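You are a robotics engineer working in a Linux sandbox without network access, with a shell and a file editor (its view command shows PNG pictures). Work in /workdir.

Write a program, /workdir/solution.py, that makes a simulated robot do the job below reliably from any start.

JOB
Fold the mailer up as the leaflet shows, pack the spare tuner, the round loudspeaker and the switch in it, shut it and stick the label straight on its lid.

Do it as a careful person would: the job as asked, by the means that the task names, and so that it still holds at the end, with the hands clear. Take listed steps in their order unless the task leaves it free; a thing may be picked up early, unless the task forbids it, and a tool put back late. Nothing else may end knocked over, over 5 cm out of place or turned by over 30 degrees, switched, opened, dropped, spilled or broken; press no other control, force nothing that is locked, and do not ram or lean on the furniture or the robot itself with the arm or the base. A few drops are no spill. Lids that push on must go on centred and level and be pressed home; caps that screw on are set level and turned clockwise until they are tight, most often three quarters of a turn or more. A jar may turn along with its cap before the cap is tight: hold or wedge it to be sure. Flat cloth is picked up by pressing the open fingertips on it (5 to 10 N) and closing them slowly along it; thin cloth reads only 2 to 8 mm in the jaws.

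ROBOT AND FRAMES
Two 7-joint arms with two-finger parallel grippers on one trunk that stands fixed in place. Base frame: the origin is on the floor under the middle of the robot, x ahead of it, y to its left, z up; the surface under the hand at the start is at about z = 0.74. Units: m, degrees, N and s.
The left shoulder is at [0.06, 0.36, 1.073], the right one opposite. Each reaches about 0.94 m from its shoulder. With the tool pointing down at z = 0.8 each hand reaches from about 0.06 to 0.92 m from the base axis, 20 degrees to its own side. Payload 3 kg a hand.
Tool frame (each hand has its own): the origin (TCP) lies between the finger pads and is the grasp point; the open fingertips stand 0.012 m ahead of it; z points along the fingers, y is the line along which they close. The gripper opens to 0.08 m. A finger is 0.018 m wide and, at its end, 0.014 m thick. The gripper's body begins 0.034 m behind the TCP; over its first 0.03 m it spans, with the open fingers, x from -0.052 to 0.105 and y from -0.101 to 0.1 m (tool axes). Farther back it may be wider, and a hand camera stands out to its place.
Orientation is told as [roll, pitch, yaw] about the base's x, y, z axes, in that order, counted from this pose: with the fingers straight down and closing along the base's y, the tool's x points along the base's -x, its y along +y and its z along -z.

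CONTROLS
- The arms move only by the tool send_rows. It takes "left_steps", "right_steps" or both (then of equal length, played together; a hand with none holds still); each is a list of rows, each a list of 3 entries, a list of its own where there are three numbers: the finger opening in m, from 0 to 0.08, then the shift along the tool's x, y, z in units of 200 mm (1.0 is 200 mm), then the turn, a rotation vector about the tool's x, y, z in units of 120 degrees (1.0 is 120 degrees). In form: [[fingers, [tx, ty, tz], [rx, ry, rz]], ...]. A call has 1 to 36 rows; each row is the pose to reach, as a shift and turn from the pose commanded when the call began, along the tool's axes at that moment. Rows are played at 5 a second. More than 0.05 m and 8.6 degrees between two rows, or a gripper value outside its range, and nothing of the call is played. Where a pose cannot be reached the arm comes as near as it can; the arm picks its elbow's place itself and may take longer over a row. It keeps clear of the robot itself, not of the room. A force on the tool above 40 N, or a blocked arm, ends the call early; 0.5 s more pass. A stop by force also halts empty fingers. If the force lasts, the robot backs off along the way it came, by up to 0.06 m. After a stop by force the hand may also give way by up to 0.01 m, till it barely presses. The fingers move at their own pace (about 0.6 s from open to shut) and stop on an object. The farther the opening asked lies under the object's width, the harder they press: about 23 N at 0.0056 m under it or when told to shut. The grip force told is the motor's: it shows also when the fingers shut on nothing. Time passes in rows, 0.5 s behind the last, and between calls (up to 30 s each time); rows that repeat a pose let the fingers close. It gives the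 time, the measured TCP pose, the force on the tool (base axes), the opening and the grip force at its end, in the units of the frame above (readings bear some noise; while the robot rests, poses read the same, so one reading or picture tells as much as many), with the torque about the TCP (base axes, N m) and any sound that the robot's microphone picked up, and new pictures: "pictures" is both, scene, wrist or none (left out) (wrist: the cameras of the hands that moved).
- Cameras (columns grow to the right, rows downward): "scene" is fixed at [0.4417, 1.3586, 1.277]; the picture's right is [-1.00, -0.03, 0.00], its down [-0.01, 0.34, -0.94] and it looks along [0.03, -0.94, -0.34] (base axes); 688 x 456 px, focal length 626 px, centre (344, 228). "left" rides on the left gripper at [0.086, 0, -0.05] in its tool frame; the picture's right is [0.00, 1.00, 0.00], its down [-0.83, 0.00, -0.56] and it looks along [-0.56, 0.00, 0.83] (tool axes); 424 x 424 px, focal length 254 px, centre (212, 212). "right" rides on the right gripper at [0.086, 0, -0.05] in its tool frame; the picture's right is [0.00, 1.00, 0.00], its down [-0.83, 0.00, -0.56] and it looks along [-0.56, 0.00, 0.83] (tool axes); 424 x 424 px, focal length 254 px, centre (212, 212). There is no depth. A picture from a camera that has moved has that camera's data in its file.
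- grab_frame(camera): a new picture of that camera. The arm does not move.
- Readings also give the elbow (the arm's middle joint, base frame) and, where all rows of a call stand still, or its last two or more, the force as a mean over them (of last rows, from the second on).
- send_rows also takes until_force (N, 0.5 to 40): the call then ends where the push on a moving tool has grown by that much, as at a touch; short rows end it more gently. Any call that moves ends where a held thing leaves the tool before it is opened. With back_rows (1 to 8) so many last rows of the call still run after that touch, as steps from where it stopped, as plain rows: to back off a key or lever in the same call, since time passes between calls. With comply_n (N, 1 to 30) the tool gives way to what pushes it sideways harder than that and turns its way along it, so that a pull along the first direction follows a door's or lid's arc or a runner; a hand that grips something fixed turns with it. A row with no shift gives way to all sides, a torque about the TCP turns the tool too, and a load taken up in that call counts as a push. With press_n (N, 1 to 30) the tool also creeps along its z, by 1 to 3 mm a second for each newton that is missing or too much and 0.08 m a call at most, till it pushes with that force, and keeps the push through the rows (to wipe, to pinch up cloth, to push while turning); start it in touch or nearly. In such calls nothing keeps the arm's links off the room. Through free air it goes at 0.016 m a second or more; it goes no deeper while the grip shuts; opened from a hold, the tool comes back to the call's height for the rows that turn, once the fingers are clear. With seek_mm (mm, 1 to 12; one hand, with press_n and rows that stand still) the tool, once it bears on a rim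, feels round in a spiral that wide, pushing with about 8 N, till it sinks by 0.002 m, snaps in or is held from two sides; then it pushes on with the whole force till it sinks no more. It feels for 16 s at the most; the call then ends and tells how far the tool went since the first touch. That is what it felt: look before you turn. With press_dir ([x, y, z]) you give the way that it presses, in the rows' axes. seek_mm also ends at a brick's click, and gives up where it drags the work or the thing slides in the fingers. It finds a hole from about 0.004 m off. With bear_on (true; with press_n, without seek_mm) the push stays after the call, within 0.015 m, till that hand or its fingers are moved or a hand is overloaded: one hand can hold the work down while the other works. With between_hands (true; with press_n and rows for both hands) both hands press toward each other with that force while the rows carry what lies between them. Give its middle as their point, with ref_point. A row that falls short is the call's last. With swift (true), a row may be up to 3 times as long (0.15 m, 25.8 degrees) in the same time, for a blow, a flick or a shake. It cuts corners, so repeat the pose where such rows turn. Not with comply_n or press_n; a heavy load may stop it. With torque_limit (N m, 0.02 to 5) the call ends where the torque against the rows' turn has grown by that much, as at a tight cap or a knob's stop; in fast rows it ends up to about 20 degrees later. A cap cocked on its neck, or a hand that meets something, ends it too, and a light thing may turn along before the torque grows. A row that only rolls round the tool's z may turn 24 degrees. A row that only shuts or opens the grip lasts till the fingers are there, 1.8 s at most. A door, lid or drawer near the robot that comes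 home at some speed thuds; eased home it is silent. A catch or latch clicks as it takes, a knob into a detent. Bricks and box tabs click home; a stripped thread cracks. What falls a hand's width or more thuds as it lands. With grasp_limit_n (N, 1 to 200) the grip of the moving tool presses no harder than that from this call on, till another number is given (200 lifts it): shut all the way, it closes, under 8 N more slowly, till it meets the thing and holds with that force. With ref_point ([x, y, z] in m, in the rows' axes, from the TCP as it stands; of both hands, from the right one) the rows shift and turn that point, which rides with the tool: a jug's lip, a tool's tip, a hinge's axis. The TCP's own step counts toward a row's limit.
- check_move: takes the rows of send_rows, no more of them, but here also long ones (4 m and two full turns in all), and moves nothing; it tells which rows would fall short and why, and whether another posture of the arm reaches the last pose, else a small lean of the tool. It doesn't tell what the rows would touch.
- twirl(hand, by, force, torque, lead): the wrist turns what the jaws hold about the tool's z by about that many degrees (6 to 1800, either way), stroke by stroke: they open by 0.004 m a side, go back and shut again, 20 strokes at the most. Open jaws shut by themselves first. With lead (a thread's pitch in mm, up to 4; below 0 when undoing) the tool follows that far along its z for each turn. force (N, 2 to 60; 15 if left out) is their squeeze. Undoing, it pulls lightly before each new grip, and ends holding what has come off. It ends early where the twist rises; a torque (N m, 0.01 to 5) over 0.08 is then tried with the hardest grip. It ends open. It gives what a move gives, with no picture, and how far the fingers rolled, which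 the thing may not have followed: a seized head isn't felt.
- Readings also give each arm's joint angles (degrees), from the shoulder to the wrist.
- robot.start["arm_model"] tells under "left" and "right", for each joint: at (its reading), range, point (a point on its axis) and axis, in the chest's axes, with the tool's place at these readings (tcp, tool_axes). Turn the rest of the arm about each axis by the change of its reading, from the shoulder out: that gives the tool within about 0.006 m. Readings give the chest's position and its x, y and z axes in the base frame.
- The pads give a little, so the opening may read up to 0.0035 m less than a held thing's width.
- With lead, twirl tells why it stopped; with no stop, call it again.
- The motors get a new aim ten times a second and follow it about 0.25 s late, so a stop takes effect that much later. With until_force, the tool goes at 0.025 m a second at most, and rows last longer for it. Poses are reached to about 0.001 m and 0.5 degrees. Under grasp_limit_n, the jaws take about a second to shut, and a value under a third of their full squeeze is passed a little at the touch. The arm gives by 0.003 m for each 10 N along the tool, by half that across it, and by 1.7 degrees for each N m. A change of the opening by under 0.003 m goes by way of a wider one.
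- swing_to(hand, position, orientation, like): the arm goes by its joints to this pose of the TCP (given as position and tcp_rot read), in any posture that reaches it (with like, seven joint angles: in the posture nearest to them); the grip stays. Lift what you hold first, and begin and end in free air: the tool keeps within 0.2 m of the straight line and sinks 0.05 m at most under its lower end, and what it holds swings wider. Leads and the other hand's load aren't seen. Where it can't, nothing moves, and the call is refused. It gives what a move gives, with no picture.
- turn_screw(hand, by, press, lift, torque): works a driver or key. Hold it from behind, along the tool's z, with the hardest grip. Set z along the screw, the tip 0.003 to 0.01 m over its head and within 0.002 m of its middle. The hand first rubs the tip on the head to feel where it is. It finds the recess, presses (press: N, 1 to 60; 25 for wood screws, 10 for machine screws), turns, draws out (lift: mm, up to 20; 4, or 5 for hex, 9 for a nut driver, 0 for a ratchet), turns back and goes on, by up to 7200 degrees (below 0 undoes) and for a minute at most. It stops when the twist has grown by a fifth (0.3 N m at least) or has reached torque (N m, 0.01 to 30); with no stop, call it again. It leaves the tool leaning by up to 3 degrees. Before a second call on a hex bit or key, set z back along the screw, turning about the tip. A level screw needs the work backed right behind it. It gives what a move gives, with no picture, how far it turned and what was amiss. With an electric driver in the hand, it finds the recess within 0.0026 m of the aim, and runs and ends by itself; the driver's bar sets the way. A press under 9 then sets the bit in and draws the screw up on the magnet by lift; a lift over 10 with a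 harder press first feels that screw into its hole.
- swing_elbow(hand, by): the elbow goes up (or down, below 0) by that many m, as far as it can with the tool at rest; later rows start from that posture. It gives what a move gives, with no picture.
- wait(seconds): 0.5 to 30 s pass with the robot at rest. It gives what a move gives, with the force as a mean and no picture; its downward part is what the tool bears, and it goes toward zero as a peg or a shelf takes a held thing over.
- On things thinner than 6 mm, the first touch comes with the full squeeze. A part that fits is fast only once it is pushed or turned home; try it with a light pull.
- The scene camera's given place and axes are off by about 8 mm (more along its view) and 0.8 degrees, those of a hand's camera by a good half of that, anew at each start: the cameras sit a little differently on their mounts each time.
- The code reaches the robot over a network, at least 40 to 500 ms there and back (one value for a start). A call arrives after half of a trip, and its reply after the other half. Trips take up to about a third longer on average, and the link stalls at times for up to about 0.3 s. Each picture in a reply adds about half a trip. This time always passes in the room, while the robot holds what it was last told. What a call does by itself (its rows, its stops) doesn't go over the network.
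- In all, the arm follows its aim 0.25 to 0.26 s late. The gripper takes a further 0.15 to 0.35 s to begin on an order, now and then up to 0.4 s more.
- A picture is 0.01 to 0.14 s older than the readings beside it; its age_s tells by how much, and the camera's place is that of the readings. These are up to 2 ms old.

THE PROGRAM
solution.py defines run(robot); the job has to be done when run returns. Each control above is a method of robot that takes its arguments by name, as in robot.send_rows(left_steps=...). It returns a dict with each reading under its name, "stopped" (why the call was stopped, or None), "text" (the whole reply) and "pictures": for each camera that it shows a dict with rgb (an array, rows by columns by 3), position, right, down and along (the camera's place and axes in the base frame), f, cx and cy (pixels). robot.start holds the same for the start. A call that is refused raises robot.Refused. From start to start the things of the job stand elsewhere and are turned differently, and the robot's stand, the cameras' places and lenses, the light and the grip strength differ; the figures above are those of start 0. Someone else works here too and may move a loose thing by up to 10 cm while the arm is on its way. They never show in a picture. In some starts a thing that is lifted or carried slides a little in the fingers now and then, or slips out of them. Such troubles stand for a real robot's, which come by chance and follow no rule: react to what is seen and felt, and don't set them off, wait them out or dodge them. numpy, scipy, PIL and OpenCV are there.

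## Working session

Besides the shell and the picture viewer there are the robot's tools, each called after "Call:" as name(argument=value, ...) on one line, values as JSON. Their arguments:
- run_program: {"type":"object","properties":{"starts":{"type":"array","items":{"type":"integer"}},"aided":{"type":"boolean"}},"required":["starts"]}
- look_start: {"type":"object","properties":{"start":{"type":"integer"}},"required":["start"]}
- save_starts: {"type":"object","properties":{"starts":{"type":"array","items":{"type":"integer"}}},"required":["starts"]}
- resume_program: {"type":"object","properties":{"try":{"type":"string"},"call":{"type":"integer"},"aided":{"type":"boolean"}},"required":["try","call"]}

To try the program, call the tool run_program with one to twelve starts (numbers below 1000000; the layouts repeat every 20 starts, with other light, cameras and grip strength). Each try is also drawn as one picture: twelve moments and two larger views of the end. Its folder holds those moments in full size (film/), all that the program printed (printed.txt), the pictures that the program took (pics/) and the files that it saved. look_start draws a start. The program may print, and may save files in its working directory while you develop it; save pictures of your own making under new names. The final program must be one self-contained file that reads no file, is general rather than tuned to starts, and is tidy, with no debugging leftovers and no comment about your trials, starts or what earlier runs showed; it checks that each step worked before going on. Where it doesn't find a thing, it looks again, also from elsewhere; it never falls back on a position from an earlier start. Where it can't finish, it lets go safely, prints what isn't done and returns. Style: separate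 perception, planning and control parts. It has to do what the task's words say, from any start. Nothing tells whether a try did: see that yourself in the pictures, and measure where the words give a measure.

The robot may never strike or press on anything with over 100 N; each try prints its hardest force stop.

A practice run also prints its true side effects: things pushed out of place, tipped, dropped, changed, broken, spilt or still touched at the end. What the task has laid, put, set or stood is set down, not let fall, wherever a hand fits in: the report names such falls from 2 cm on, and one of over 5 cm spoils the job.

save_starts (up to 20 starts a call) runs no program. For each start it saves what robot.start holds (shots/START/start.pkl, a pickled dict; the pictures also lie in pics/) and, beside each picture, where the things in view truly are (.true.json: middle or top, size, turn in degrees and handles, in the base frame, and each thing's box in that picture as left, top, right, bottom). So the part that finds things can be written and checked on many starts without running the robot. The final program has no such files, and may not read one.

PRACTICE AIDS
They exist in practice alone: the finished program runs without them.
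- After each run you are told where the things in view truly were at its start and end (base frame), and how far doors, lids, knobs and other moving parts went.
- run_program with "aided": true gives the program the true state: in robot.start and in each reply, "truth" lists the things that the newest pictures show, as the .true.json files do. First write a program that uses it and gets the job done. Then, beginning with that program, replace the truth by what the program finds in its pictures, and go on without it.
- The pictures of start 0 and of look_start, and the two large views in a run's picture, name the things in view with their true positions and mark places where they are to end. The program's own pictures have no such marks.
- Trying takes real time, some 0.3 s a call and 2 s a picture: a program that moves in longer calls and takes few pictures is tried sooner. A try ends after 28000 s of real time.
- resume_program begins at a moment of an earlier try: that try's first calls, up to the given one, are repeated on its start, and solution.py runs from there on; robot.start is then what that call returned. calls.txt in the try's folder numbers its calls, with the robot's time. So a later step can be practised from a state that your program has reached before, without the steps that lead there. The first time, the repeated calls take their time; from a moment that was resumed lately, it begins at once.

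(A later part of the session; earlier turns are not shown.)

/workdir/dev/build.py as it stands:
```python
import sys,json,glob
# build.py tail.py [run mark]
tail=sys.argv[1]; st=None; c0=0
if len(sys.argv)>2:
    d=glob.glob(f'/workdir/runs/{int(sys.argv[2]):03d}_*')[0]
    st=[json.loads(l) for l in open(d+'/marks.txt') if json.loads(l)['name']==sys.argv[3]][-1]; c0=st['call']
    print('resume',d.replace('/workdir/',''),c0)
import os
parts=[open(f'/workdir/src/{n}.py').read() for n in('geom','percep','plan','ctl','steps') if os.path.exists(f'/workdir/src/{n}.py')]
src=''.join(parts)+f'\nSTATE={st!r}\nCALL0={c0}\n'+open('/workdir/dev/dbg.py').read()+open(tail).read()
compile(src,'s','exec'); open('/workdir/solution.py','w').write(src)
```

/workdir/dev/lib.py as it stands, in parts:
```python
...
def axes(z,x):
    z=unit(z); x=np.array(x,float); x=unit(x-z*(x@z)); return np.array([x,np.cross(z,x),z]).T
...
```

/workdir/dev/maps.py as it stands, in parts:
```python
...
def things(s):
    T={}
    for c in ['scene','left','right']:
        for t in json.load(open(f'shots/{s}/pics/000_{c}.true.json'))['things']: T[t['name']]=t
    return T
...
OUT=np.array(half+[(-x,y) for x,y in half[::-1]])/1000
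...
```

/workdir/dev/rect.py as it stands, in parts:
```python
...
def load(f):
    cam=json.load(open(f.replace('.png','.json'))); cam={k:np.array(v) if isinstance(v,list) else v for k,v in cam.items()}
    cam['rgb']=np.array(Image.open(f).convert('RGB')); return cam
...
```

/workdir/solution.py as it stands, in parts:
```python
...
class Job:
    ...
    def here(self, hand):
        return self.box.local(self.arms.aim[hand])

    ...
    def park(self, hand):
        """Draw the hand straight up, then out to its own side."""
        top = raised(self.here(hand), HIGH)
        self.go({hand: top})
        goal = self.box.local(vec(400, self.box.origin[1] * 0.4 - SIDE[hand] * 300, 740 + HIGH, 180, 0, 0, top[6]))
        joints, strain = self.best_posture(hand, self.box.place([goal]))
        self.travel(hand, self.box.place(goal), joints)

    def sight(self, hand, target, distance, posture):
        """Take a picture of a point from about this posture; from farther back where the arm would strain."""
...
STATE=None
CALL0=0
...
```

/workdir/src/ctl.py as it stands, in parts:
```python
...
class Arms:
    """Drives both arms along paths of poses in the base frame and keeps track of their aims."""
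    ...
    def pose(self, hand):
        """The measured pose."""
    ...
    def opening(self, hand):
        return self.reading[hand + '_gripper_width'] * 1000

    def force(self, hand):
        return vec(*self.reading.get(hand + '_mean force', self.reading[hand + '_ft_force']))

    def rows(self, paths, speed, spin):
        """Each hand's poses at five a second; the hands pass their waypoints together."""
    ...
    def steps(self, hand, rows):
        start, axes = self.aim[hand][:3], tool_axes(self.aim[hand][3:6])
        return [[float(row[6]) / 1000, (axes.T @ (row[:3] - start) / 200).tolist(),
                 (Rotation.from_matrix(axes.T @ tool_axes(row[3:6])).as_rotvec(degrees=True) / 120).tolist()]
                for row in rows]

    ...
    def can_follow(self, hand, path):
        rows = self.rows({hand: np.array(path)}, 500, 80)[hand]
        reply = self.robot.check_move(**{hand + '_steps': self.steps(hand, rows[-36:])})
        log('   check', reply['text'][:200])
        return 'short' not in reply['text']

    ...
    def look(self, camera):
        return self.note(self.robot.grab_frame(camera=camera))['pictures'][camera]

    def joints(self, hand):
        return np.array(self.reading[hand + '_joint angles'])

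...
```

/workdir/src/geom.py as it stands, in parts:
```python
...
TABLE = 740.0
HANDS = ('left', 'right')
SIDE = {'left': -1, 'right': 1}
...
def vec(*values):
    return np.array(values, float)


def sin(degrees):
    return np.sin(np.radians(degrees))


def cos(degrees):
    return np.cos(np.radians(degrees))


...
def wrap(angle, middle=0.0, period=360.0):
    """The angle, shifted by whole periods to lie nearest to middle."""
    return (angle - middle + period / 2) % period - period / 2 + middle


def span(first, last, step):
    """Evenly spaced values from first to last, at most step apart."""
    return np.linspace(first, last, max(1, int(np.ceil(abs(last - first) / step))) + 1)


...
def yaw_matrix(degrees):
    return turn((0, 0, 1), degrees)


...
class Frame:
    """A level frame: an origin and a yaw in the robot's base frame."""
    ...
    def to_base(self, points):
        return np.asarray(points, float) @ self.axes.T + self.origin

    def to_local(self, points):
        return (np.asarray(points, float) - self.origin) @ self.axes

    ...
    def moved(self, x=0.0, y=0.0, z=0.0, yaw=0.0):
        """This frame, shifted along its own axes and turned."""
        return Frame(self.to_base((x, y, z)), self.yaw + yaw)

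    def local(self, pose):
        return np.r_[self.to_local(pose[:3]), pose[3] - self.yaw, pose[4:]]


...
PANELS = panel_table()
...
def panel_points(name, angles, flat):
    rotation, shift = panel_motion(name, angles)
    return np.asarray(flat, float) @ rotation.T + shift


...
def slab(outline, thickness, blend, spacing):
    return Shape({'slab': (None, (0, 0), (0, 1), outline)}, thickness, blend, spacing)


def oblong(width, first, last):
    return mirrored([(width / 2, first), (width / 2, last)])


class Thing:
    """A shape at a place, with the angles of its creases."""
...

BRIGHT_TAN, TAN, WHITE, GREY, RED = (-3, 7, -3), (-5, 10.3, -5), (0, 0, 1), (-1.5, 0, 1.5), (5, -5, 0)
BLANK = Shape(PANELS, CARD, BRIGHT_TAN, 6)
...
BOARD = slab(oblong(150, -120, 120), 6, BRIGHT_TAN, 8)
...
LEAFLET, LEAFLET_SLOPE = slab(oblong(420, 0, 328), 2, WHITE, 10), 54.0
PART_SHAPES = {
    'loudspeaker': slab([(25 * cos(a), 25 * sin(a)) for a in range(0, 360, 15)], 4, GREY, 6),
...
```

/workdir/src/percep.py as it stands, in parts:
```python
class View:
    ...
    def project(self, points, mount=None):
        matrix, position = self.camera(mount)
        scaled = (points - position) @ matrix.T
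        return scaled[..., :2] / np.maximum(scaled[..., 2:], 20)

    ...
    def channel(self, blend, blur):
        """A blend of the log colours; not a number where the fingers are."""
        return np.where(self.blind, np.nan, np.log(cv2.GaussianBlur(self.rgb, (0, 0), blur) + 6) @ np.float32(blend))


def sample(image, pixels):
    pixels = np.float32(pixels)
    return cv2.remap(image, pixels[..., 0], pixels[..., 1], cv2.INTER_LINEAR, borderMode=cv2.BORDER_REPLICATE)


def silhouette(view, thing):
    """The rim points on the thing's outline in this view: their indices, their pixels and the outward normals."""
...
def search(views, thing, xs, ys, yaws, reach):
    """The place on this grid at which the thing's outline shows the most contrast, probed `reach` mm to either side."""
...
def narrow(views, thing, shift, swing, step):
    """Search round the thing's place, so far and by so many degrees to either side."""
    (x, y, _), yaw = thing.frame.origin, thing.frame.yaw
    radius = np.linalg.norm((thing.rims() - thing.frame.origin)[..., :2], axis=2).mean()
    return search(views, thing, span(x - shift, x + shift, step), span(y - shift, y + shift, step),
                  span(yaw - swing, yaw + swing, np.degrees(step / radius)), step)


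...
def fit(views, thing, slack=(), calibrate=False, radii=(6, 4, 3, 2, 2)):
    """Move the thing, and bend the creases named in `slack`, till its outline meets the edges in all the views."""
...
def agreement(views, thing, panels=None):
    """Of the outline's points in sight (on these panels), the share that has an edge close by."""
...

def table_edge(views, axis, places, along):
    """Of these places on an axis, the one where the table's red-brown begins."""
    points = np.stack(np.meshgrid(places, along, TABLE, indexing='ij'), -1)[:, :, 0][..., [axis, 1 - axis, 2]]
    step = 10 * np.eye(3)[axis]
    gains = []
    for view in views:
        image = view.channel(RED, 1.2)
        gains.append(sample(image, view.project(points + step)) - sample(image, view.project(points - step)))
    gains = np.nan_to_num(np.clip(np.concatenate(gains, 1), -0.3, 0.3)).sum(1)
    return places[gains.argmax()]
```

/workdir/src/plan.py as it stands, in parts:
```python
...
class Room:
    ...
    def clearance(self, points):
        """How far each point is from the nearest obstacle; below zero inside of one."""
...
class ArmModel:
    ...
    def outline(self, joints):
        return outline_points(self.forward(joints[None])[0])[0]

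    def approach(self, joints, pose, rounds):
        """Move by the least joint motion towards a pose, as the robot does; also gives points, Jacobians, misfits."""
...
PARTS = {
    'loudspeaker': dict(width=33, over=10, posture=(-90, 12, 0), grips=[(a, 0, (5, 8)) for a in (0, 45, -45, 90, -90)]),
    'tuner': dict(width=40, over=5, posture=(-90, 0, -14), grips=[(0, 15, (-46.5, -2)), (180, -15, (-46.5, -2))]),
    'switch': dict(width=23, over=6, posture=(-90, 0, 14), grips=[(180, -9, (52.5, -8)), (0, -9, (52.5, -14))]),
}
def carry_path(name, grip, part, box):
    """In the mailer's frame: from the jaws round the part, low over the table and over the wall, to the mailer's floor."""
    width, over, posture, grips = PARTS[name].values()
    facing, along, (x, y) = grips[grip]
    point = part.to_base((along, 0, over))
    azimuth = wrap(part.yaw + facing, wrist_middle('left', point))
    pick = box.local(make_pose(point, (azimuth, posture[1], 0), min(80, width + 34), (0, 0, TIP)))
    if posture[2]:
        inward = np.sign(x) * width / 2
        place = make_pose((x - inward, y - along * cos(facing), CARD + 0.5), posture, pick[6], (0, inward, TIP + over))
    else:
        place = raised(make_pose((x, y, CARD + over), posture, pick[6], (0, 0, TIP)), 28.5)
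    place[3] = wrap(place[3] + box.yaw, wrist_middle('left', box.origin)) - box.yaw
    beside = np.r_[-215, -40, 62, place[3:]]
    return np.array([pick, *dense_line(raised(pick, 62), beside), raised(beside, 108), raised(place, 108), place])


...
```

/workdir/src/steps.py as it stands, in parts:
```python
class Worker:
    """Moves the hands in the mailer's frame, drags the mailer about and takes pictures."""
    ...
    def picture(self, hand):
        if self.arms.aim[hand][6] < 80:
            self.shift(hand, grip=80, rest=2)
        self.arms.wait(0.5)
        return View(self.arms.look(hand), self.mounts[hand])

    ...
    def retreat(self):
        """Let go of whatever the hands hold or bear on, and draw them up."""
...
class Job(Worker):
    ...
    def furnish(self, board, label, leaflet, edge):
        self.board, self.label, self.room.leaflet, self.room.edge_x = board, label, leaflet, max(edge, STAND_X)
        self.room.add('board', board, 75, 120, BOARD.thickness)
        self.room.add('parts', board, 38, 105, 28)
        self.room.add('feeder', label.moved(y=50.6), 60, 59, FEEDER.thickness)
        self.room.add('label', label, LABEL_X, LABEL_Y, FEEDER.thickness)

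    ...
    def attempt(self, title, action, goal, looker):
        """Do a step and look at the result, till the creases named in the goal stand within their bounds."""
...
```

View /workdir/view/m.png

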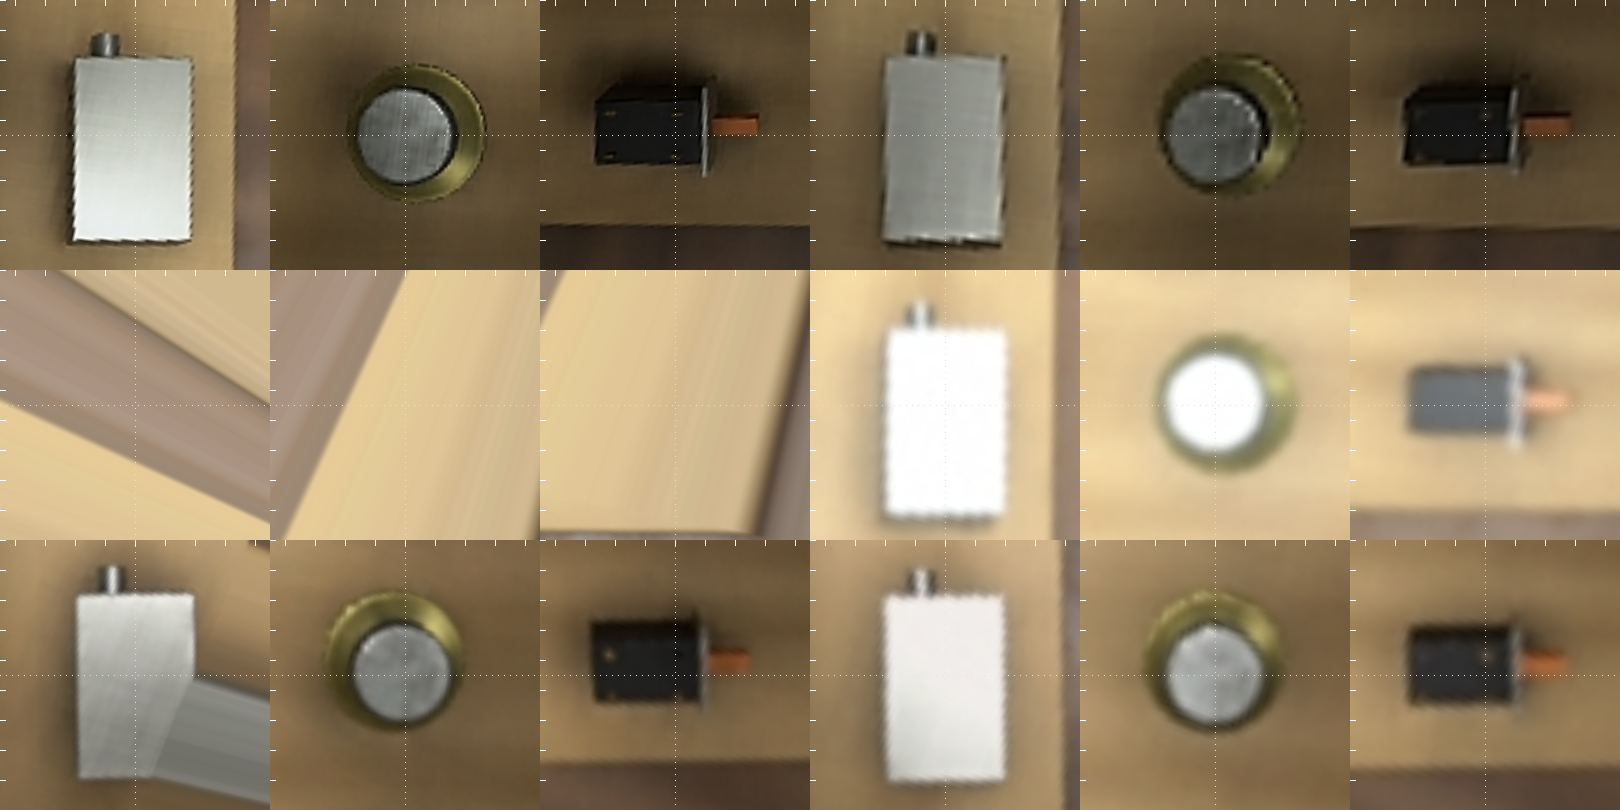

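```bash
cd /workdir && python - <<'E'
g=open('src/geom.py').read()
g=g[:g.index("PART_SHAPES")]+'''# Per part: the piece of it that shows best, and how high over the part's bottom that begins.
PART_SHAPES = {
    'loudspeaker': (slab([(16.5 * cos(a), 16.5 * sin(a)) for a in range(0, 360, 12)], 10, GREY, 4), 12),
    'tuner': (slab(oblong(61, -20, 20), 15, GREY, 3), 0),
    'switch': (slab(oblong(36, -11.5, 11.5), 19, DARK, 3), 0),
}
'''
g=g.replace("BRIGHT_TAN, TAN, WHITE, GREY, RED = (-3, 7, -3), (-5, 10.3, -5), (0, 0, 1), (-1.5, 0, 1.5), (5, -5, 0)",
"BRIGHT_TAN, TAN, RED = (-3, 7, -3), (-5, 10.3, -5), (5, -5, 0)\nWHITE, GREY, DARK = (0, 0, 1), (-1.5, 0, 1.5), (-1.5, 0, 0.5)")
open('src/geom.py','w').write(g)
p=open('src/percep.py').read()
p=p.replace("def table_edge(",'''def confirm(views, thing, least=0.65):
    """The thing, fitted to these views, if they show it about there."""
    thing = fit(views, thing, radii=(5, 3, 2, 2))
    return thing if agreement(views, thing) > least else None


def best_bend(views, thing, name):
    """The thing with this crease at the angle that gives its outline the most contrast."""
    images, options = [view.channel(thing.shape.blend, 1.0) for view in views], []
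    for angle in range(0, 131, 4):
        bent, score = Thing(thing.shape, thing.frame, {**thing.angles, name: angle}), 0.0
        for view, image in zip(views, images):
            _, pixels, normals = silhouette(view, bent)
            inside, outside = sample(image, [pixels - 3 * normals, pixels + 3 * normals])
            score += np.nansum(np.clip(inside - outside, -0.3, 0.3) - 0.1)
        options.append((score - abs(angle - thing.angles.get(name, 0)) / 100, bent))
    return max(options, key=lambda option: option[0])[1]


def find_mailer(views, mailer, doubtful):
    """The partly folded mailer: near its last place or, failing that, farther off."""
    slack = {name: 5.0 for name in PANELS if name in doubtful or mailer.angles.get(name)}
    if 'back wall' in slack:
        slack.update({'lid': 3.0, 'tuck flap': 4.0})
    options = []
    for shift, swing, step in ((16, 6, 4), (130, 40, 8)):
        found = narrow(views, mailer, shift, swing, step)
        for name in doubtful:
            found = best_bend(views, found, name)
        found = fit(views, found, slack, radii=(9, 6, 4, 3, 2, 2))
        options.append((agreement(views, found), found))
        if options[-1][0] > 0.7:
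            break
    return max(options, key=lambda option: option[0])[1]


def find_part(views, name, middle, reach, board):
    """A part within reach of a point, on its board or on the table; the switch's x axis points along its lever."""
    shape, lift = PART_SHAPES[name]
    part = Thing(shape, Frame((*middle[:2], TABLE + BOARD.thickness + lift), 0))
    xs, ys = (span(value - reach, value + reach, 4) for value in middle[:2])
    part = search(views, part, xs, ys, [0] if name == 'loudspeaker' else range(0, 180, 10), 4)
    if (np.abs(board.to_local(part.frame.origin)[:2]) > (75, 120)).any():
        part.frame = part.frame.moved(z=-BOARD.thickness)
    part = confirm(views, narrow(views, part, 6, 10, 2))
    if part and name == 'switch':
        ends = part.frame.to_base([[(way * x, 0, 11) for x in range(24, 34, 2)] for way in (1, -1)])
        ahead, behind = sum(np.nan_to_num(sample(view.channel(RED, 0.7), view.project(ends))).sum(1) for view in views)
        part.frame = part.frame.moved(yaw=180 * (behind > ahead))
    return part


def table_edge(''')
open('src/percep.py','w').write(p)
p=open('src/plan.py').read()
p=p.replace("grips=[(180, -9, (52.5, -8)), (0, -9, (52.5, -14))]","grips=[(180, 0, (52.5, -17)), (0, 0, (52.5, -6))]")
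p=p.replace("part.to_base((along, 0, over))","part.to_base((along, 0, over - PART_SHAPES[name][1]))")
p=p.replace("grips=[(a, 0, (5, 8)) for a in (0, 45, -45, 90, -90)]","grips=[(a, 0, (5, 8)) for a in (180, 135, 225, 90)]")
open('src/plan.py','w').write(p)
c=open('src/ctl.py').read()
c=c.replace("return 'short' not in reply['text']","return 'would fall short' not in reply['text']")
open('src/ctl.py','w').write(c)
E
cat > dev/dbg.py <<'E'


import json
np.set_printoptions(precision=1, suppress=True, linewidth=200)
def log(*a):
    with open('log.txt', 'a') as f: print(*a, file=f)
DIG = [0]; TRUTH = {}; CALL = [CALL0]; SEEN = {}
_note = Arms.note
def note(self, r):
    CALL[0] += 1
    extra = [l for l in r['text'].split('\n') if not (l.split(':')[0].replace('left_', '').replace('right_', '') in ('clock', 'position', 'tcp_rot', 'ft_force', 'mean force', 'moment', 'gripper_width', 'gripper_force', 'joint angles', 'elbow', 'chest position', 'chest axes', 'taken', 'stops so far', 'still pressing with', 'head pan, tilt') or 'joints allow' in l)]
    if extra: log('  #', CALL[0], ' | '.join(extra)[:300])
    for t in r.get('truth') or []: TRUTH[t['name']] = t; SEEN[t['name']] = CALL[0]
    return _note(self, r)
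Arms.note = note
_follow = Arms.can_follow
def follow(self, *a): CALL[0] += 1; return _follow(self, *a)
Arms.can_follow = follow
_swing = Arms.swing
def swing(self, *a):
    ok = _swing(self, *a); CALL[0] += REFUSED * (not ok); return ok
Arms.swing = swing; REFUSED = 1
def short(n): return ''.join(x[0] for x in n.split())
def true_angles(): return {n[7:]: t['now'] for n, t in TRUTH.items() if 'now' in t and n.startswith('mailer ')}
def angles():
    return ' '.join(short(n) + ('' if SEEN['mailer ' + n] == CALL[0] else '?') + f"={a:.0f}" for n, a in sorted(true_angles().items()) if abs(a) > 2.5 and SEEN['mailer ' + n] == CALL[0])
def true_box():
    A = [(0, 0)]; B = [TRUTH['mailer']['centre'][:2]]
    piv = {'front wall': (0, -53.5), 'back wall': (0, 53.5), 'left outer wall': (-93.2, 0), 'right outer wall': (93.2, 0)}
    cur = true_angles()
    for sd, sg in SIDE.items():
        piv.update({sd + ' back ear': (sg * 90, 81.8), sd + ' front ear': (sg * 90, -81.8), sd + ' inner wall': (sg * 155.1, 0), sd + ' wall top': (sg * 148.2, 0), sd + ' lid wing': (sg * 82, 158.7)})
    piv.update({'lid': (0, 108.5), 'tuck flap': (0, 212)})
    for n, p in piv.items():
        if SEEN.get('mailer ' + n) == SEEN['mailer']:
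            q = n; ok = True
            while PANELS[q][0] != 'base':
                q = PANELS[q][0]; ok &= SEEN.get('mailer ' + q) == SEEN['mailer']
            if ok: A.append(panel_points(n, cur, (*p, 1.5))[:2]); B.append(TRUTH['mailer ' + n]['pivot'][:2])
    A = np.array(A); B = np.array(B) * 1000; a = A - A.mean(0); b = B - B.mean(0)
    yaw = np.degrees(np.arctan2((a[:, 0] * b[:, 1] - a[:, 1] * b[:, 0]).sum(), (a * b).sum())) if len(A) > 3 else TRUTH['mailer']['yaw']
    o = B.mean(0) - yaw_matrix(yaw)[:2, :2] @ A.mean(0)
    return Frame((*o, 740), yaw)
def offset(job):
    t = true_box(); d = job.box.to_local(t.origin)
    return f"d({d[0]:.1f},{d[1]:.1f},{wrap(t.yaw - job.box.yaw):.1f})"
def report(self, tag, hand=None, picture=None):
    if picture and TRUTH:
        for p in picture.split(): self.arms.look(p)
    s = f'[{CALL[0]}] {tag}'
    for h in (hand or '').split():
        s += f' {h[0]}:{self.box.local(self.arms.pose(h))[:3]} F{self.force(h)} g{self.arms.opening(h):.1f}'
    if 'mailer' in TRUTH: s += f" | {offset(self)} z{TRUTH['mailer']['centre'][2] * 1000 - 741.5:.0f} " + angles()
    log(re.sub(r'\[ +', '[', re.sub(' +', ' ', s)))
Worker.report = report
def dump(job):
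    f = lambda t: t and [t.origin.tolist(), t.yaw]
    return dict(call=CALL[0], aim={h: job.arms.aim[h].tolist() for h in HANDS}, box=f(job.box), truth=TRUTH, angles=job.angles, mounts={h: m.tolist() for h, m in job.mounts.items()},
                board=f(job.board), label=f(job.label), leaflet=f(job.room.leaflet), edge=job.room.edge_x, wall=job.room.wall_y, extra={k: v for k, v in vars(job).items() if k in ('glare',)})
def mark(job, name):
    with open('marks.txt', 'a') as f: print(json.dumps(dict(dump(job), name=name), default=float), file=f)
    log('==', name, 'call', CALL[0], 'clock', job.arms.reading['clock'])
def located(self, views, mailer):
    s = f'[{CALL[0]}] LOCATED {agreement(views, mailer):.2f}'
    if 'mailer' in TRUTH:
        T = true_angles(); t = true_box()
        s += f' {offset(self)} ' + ' '.join(f"{short(n)}={T[n]:.0f}/{self.angles.get(n, 0):.0f}" for n in T if abs(T[n] - self.angles.get(n, 0)) > 4)
        with open('looks.txt', 'a') as f: print(json.dumps(dict(dump(self), true=[t.origin.tolist(), t.yaw], before=BEFORE, places=[v.position.tolist() for v in views]), default=float), file=f)
        if CHEAT and (np.linalg.norm(t.origin - self.box.origin) > 3 or abs(wrap(t.yaw - self.box.yaw)) > 2): s += ' BAD BOX'; self.box = t
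        for n in T:
            if CHEAT and abs(T[n] - self.angles.get(n, 0)) > 10: s += ' BAD ' + short(n); self.angles[n] = T[n]
    else: s += ' ' + ' '.join(f'{short(n)}={a:.0f}' for n, a in self.angles.items())
    log(s)
Job.located = located; BEFORE = {}; _locate = Job.locate
def locate(self, hand, doubtful=()):
    BEFORE.update(box=[self.box.origin.tolist(), self.box.yaw], angles=dict(self.angles), doubtful=list(doubtful)); return _locate(self, hand, doubtful)
Job.locate = locate
def begin(robot):
    job = Job(robot)
    if STATE:
        TRUTH.update(STATE['truth']); SEEN.update({n: -1 for n in TRUTH})
        job.arms.aim = {h: np.array(v) for h, v in STATE['aim'].items()}; job.box = Frame(*STATE['box']); job.angles = STATE['angles']
        for h in HANDS: job.mounts[h][:] = STATE['mounts'][h]
        vars(job).update(STATE.get('extra', {}))
        job.room.wall_y = STATE['wall']; job.furnish(Frame(*STATE['board']), Frame(*STATE['label']), Frame(*STATE['leaflet']), STATE['edge'])
    for t in robot.start.get('truth') or []: TRUTH[t['name']] = t; SEEN[t['name']] = CALL[0]
    return job
def planned(self, hand, joints, strain):
    if strain > 2: log('   posture', hand, joints.round(), 'strain %.1f' % strain, self.models[hand].worst)
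Worker.planned = planned
def true_part(name):
    t = [v for k, v in TRUTH.items() if k.endswith(name)][0]
    return Frame((t['centre'][0] * 1000, t['centre'][1] * 1000, t['foot_top_z'][0] * 1000), t['yaw'] + (90 if name == 'tuner' else 0))
def part_seen(self, name, part):
    if TRUTH: t = true_part(name); log('   seen', name, t.to_local(part.frame.origin), round(wrap(part.frame.yaw - t.yaw), 1))
def part_left(self, name):
    if TRUTH: t = true_part(name); log('   lies', name, self.box.to_local(t.origin), round(wrap(t.yaw - self.box.yaw)))
def label_report(self, tag, hand, F=None):
    F = F or self.label; A = self.arms
    s = f'[{CALL[0]}] {A.reading["clock"]} {tag} {F.local(A.pose(hand))[:3]} F{F.axes.T @ A.force(hand)} g{A.opening(hand):.1f}'
    if TRUTH:
        A.look(hand); t = TRUTH['label']; s += f" label {F.to_local(vec(*t['centre']) * 1000)} {wrap(t['yaw'] - F.yaw):.0f} tilt {t.get('tilt')} {t['foot_top_z']}"
    log(s)
Job.part_seen = part_seen; Job.part_left = part_left; Job.label_report = label_report
E
cat > dev/t1.py <<'E'
CHEAT = True
def run(robot):
    job = begin(robot); steps = job.steps(); names = [s[0] for s in steps]
    try:
        for s in steps[names.index(STATE['name']) if STATE else 0:]:
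            mark(job, s[0]); job.attempt(*s)
            if s[0].startswith('survey') and TRUTH: log('   survey', offset(job))
        mark(job, 'end')
    except Trouble as e:
        log('GAVE UP', e)
    job.retreat()
E
cat > dev/dry.py <<'E'
# kinematic dry run: python dev/dry.py start...
import sys,os,inspect,time,pickle,numpy as np
sys.path.insert(0,'/workdir/dev'); os.chdir('/workdir')
from maps import things
R=pickle.load(open('dev/rooms.pkl','rb')); SRC=open('solution.py').read(); VERB=os.environ.get('V')
def dry(s):
    G={}; exec(compile(SRC,'/workdir/solution.py','exec'),G); r=R[s]; F=G['Frame']; A=G['Arms']; J=G['Job']; W=G['Worker']; OUT=[]
    st=pickle.load(open(f'shots/{s}/start.pkl','rb')); G['TRUTH'].update({k:v for k,v in things(s).items() if not k.startswith('mailer')})
    Q={h:np.array(st[h+'_joint angles']) for h in G['HANDS']}
    class Fake: start=st
    SKIP=('go','travel','shift','press','rise','enter','hover','park','grip_wall','let_go','<module>')
    def who(): f=[f for f in inspect.stack(0)[2:] if f.function not in SKIP][0]; return f.function
    WORST={}
    def worst(k,v): WORST[k]=min(WORST.get(k,99),round(v))
    def move(self,paths,speed=200.,spin=35.,rest=0,**o):
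        paths={h:np.atleast_2d(np.array(p,float)) for h,p in paths.items()}; rows=self.rows(paths,min(speed,100),min(spin,25)); w=who()
        for h in rows:
            q=Q[h][None]; m=job.models[h]; sub=rows[h][::max(2,len(rows[h])//30)]+rows[h][-1:]
            if 'label' not in w and w!='pack':
                c=job.room.clearance(G['hand_points'](sub)).min()
                if c<6: worst(f'{w}:{h[0]}:room',c)
            if w=='take_wall' and speed==80 and spin==20:
                c=min(job.room.clearance(F(p[:3]-G['yaw_matrix'](p[3]-job.here(h)[3])@job.here(h)[:3],p[3]-job.here(h)[3]).to_base(G['card_points'](job.angles))).min() for p in sub)
                if c<6: worst('drag',c)
            for p in sub:
                q,pts,Jc,e=m.approach(q,p,3); mg=np.minimum(q-m.limits[:,0],m.limits[:,1]-q).min()
                if mg<3: worst(f'{w}:{h[0]}:limit',mg)
                ap=np.linalg.norm(m.outline(q[0])[:,None]-job.models[G['OTHER'][h]].outline(Q[G['OTHER'][h]]),axis=2).min()
                if ap<95: worst(f'{w}:apart',ap)
            Q[h]=q[0]; self.aim[h]=rows[h][-1].copy()
    def swing(self,h,p,q): Q[h]=q; self.aim[h]=np.r_[p[:6],self.aim[h][6]]; return True
    A.swing=swing; A.joints=lambda s,h:Q[h]; A.move=move; A.wait=A.look=lambda *a:None; A.can_follow=lambda *a:True
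    A.pose=(lambda old:lambda s,h: s.aim[h].copy() if h in s.aim else old(s,h))(A.pose)
    A.force=lambda s,h: np.array([0,0,0.1]); W.force=lambda s,h:np.array([0,-17,20.]); W.check_grip=lambda *a:None
    W.report=J.part_seen=J.part_left=J.label_report=lambda *a,**k:None; W.picture=lambda *a:None
    G['log']=lambda *a: OUT.append(' '.join(map(str,a))) if VERB or a[0].strip() in('lifter','label grips') else None
    def planned(self,h,q,strain):
        if strain>3: OUT.append(f'   strain {who()} {h} {strain:.1f} {self.models[h].worst}')
    W.planned=planned
    def locate(self,hand,d=()):
        self.park(G['OTHER'][hand])
        for p in((180,5,0),(180+90*G['SIDE'][hand],5,0)): self.sight(hand,self.box.to_base((0,30,20)),400,p)
    J.locate=locate; J.find_label=lambda s,h:s.label; G['confirm']=lambda v,t:t
    def fp(self,n,h):
        t=G['true_part'](n); sh,l=G['PART_SHAPES'][n]; return G['Thing'](sh,t.moved(z=l))
    J.find_part=fp
    job=J(Fake()); job.box=F(*r['box']); job.room.wall_y=r['wall']; job.furnish(F(*r['board']),F(*r['label']),F(*r['leaflet']),r['edge'])
    print('start',s); t0=time.time()
    for stp in job.steps()[1:int(os.environ.get('N',99))]:
        job.attempt(*stp)
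        pl=np.r_[job.box.origin[:2],job.box.yaw].round().astype(int).tolist()
        if WORST or OUT or VERB: print(' ',stp[0],pl,WORST or '',*['\n'+o for o in OUT])
        WORST.clear(); OUT.clear()
    print('  %.0f s'%(time.time()-t0),flush=True)
for s in sys.argv[1:]: dry(int(s))
E
python dev/build.py dev/t1.py && export OMP_NUM_THREADS=1 OPENBLAS_NUM_THREADS=1 && V=1 python dev/dry.py 16 2>&1 | cut -c1-200
```

```text
start 16
  raise the front wall [436, -97, 346]  
   lifter right 0 -90 [0.  0.4 0.6 0.9 1.2]
  raise the back wall [405, -15, -110]  
     place [390. -60. 740. -90.] cost 0.8 crowd 0.1 [0.3 0.3 0.3 1.9] 
     place [405.  15. 740. -70.] cost 1.1 crowd 0.1 [ 0.3  0.4  0.5 35.5] 
     place [ 405.  -15.  740. -110.] cost 1.0 crowd 0.1 [0.2 0.3 0.1 0.9] 
     place [ 405. -135.  740. -110.] cost 1.3 crowd 0.1 [0.2 0.5 0.1 0.9] 
     place [ 405. -120.  740.  -70.] cost 1.3 crowd 0.2 [0.3 0.3 0.2 5.2]
  fold the right ears [540, 30, -100]  
     place [465. -15. 740. -90.] cost 0.2 crowd 0.0 [0.2 0.7 1.8] 
     place [ 540.   30.  740. -100.] cost 0.5 crowd 0.0 [0.1 0.5 1.1] 
     place [390. -15. 740. -90.] cost 0.5 crowd 0.0 [0.3 1.3 3.3] 
     place [540. -45. 740. -90.] cost 0.5 crowd 0.0 [0.1 0.4 1.2] 
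     place [ 465.   15.  740. -110.] cost 0.6 crowd 0.0 [0.1 0.9 5. ] 
     place [465. -45. 740. -70.] cost 0.7 crowd 0.1 [0.2 0.5 0.9]
  fold the left ears [510, -30, -90]  
     place [510. -30. 740. -90.] cost 0.2 crowd 0.0 [0.1 0.5 0.8] 
     place [435. -60. 740. -90.] cost 0.5 crowd 0.0 [0.4 0.6 1.3] 
     place [ 525. -120.  740.  -90.] cost 0.6 crowd 0.0 [0.1 0.5 0.8] 
     place [570.   0. 740. -90.] cost 0.5 crowd 0.1 [0.1 0.4 0.9]
  close the right side [495, 0, -90]  
     place [495.   0. 740. -90.] cost 0.1 crowd 0.0 [0.7 2.1 0.9] 
     place [555. -75. 740. -80.] cost 0.5 crowd 0.0 [0.4 2.1 1. ] 
     place [ 405.  -30.  740. -100.] cost 0.7 crowd 0.0 [3.6 2.2 2.1] 
     place [ 570.   45.  740. -100.] cost 0.6 crowd 0.0 [0.4 2.  0.9] 
     place [435. -15. 740. -70.] cost 0.8 crowd 0.0 [0.8 2.2 0.9] 
     place [555.  30. 740. -70.] cost 0.8 crowd 0.0 [0.4 2.1 0.9] 
     place [ 510.  -30.  740. -120.] cost 1.0 crowd 0.0 [1.9 2.  1.3] 
     place [ 405. -150.  740. -110.] cost 1.5 crowd 0.1 [5.8 2.1 4.9]
  close the left side [495, -15, -90]  
     place [495. -15. 740. -90.] cost 0.1 crowd 0.0 [0.4 2.5 1.1] 
     place [ 465. -120.  740.  -90.] cost 0.5 crowd 0.0 [0.6 2.5 1.2] 
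     place [ 570.   30.  740. -100.] cost 0.6 crowd 0.0 [0.4 2.5 1. ] 
     place [405. -15. 740. -80.] cost 0.6 crowd 0.0 [0.8 2.6 1.5] 
     place [570. -90. 740. -90.] cost 0.6 crowd 0.0 [0.5 2.4 1.1] 
     place [ 435.  -15.  740. -110.] cost 0.7 crowd 0.0 [0.5 2.6 1.1] 
     place [555.   0. 740. -70.] cost 0.8 crowd 0.0 [0.8 2.4 1.1] 
     place [ 525.  -60.  740. -120.] cost 1.2 crowd 0.0 [0.4 2.6 1.1]
  press the sides home [495, -15, -90] 
  pack the loudspeaker [495, -15, -90] 
  pack the tuner [495, -15, -90] 
  pack the switch [495, -15, -90] 
  fold the left wing [570, 30, -90]  
     place [495. -15. 740. -90.] cost 0.0 crowd 0.0 [1.  1.2] 
     place [480.  90. 740. -90.] cost 0.3 crowd 0.0 [1.  1.3] 
     place [ 480. -120.  740.  -90.] cost 0.4 crowd 0.0 [0.9 1.1] 
     place [405. -15. 740. -90.] cost 0.5 crowd 0.0 [1.6 1.2] 
     place [570.  30. 740. -90.] cost 0.5 crowd 0.0 [0.3 1.2] 
     place [570. -90. 740. -90.] cost 0.6 crowd 0.0 [0.3 1.1] 
     place [495. -15. 740. -70.] cost 0.4 crowd 0.0 [0.2 1.6] 
     place [ 495.  -15.  740. -110.] cost 0.4 crowd 0.0 [1.3 1. ]
  fold the right wing [570, 90, -90]  
     place [510.  15. 740. -90.] cost 0.1 crowd 0.0 [0.6 2.7] 
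     place [480. -90. 740. -90.] cost 0.4 crowd 0.0 [1.1 2. ] 
     place [435.  75. 740. -90.] cost 0.5 crowd 0.0 [0.8 3.9] 
     place [570.  90. 740. -90.] cost 0.5 crowd 0.0 [0.3 1.3] 
     place [570. -75. 740. -90.] cost 0.6 crowd 0.0 [0.3 1.5] 
     place [405. -45. 740. -90.] cost 0.7 crowd 0.0 [2.  1.6] 
     place [ 570.   30.  740. -110.] cost 0.7 crowd 0.0 [0.2 2.9] 
     place [510.  90. 740. -70.] cost 0.8 crowd 0.0 [1.2 1.3]
  crease the tuck flap [570, 135, -80]  
     place [510.  45. 740. -90.] cost 0.2 crowd 0.0 [ 0.5  1.1 10.1 14. ] 
     place [ 495. -105.  740.  -90.] cost 0.6 crowd 0.0 [ 0.8 12.6 10.3 14.8] 
     place [390.  15. 740. -90.] cost 0.8 crowd 0.0 [ 1.6  2.5 10.2 14.6] 
     place [570. 135. 740. -80.] cost 0.8 crowd 0.0 [ 0.4  1.7 10.  12. ] 
     place [ 570.  -30.  740. -110.] cost 1.0 crowd 0.0 [ 0.2  1.  10.4 13.4] 
     place [570. -30. 740. -70.] cost 1.0 crowd 0.0 [ 0.8 90.3 10.2 11.9] 
     place [435. 105. 740. -70.] cost 1.1 crowd 0.0 [ 1.7  4.5 10.2 12.3] 
     place [ 450.   75.  740. -120.] cost 1.4 crowd 0.0 [ 0.2  1.  10.  17.7]
  shut the lid [570, 135, -80] {'shut:apart': 94} 
   strain shut left 9.8 [0.  0.  9.6 0.  0.  0.  0.1 0.  0.1]
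  stick the label on [570, 135, -80] {'lay_label:apart': 57} 
   label grips [(7.9, 'right', 46, -50), (9.9, 'right', 46, 30), (10.8, 'right', 46, 50), (12.0, 'right', 37, 30)] 
   strain reach_label right 5.6 [1.9 0.  0.  0.2 3.3 0.  0.1 0.  0. ] 
   strain lay_label left 22.7 [ 0.   0.  22.6  0.   0.   0.1  0.1  0.   0. ]
  34 s
```

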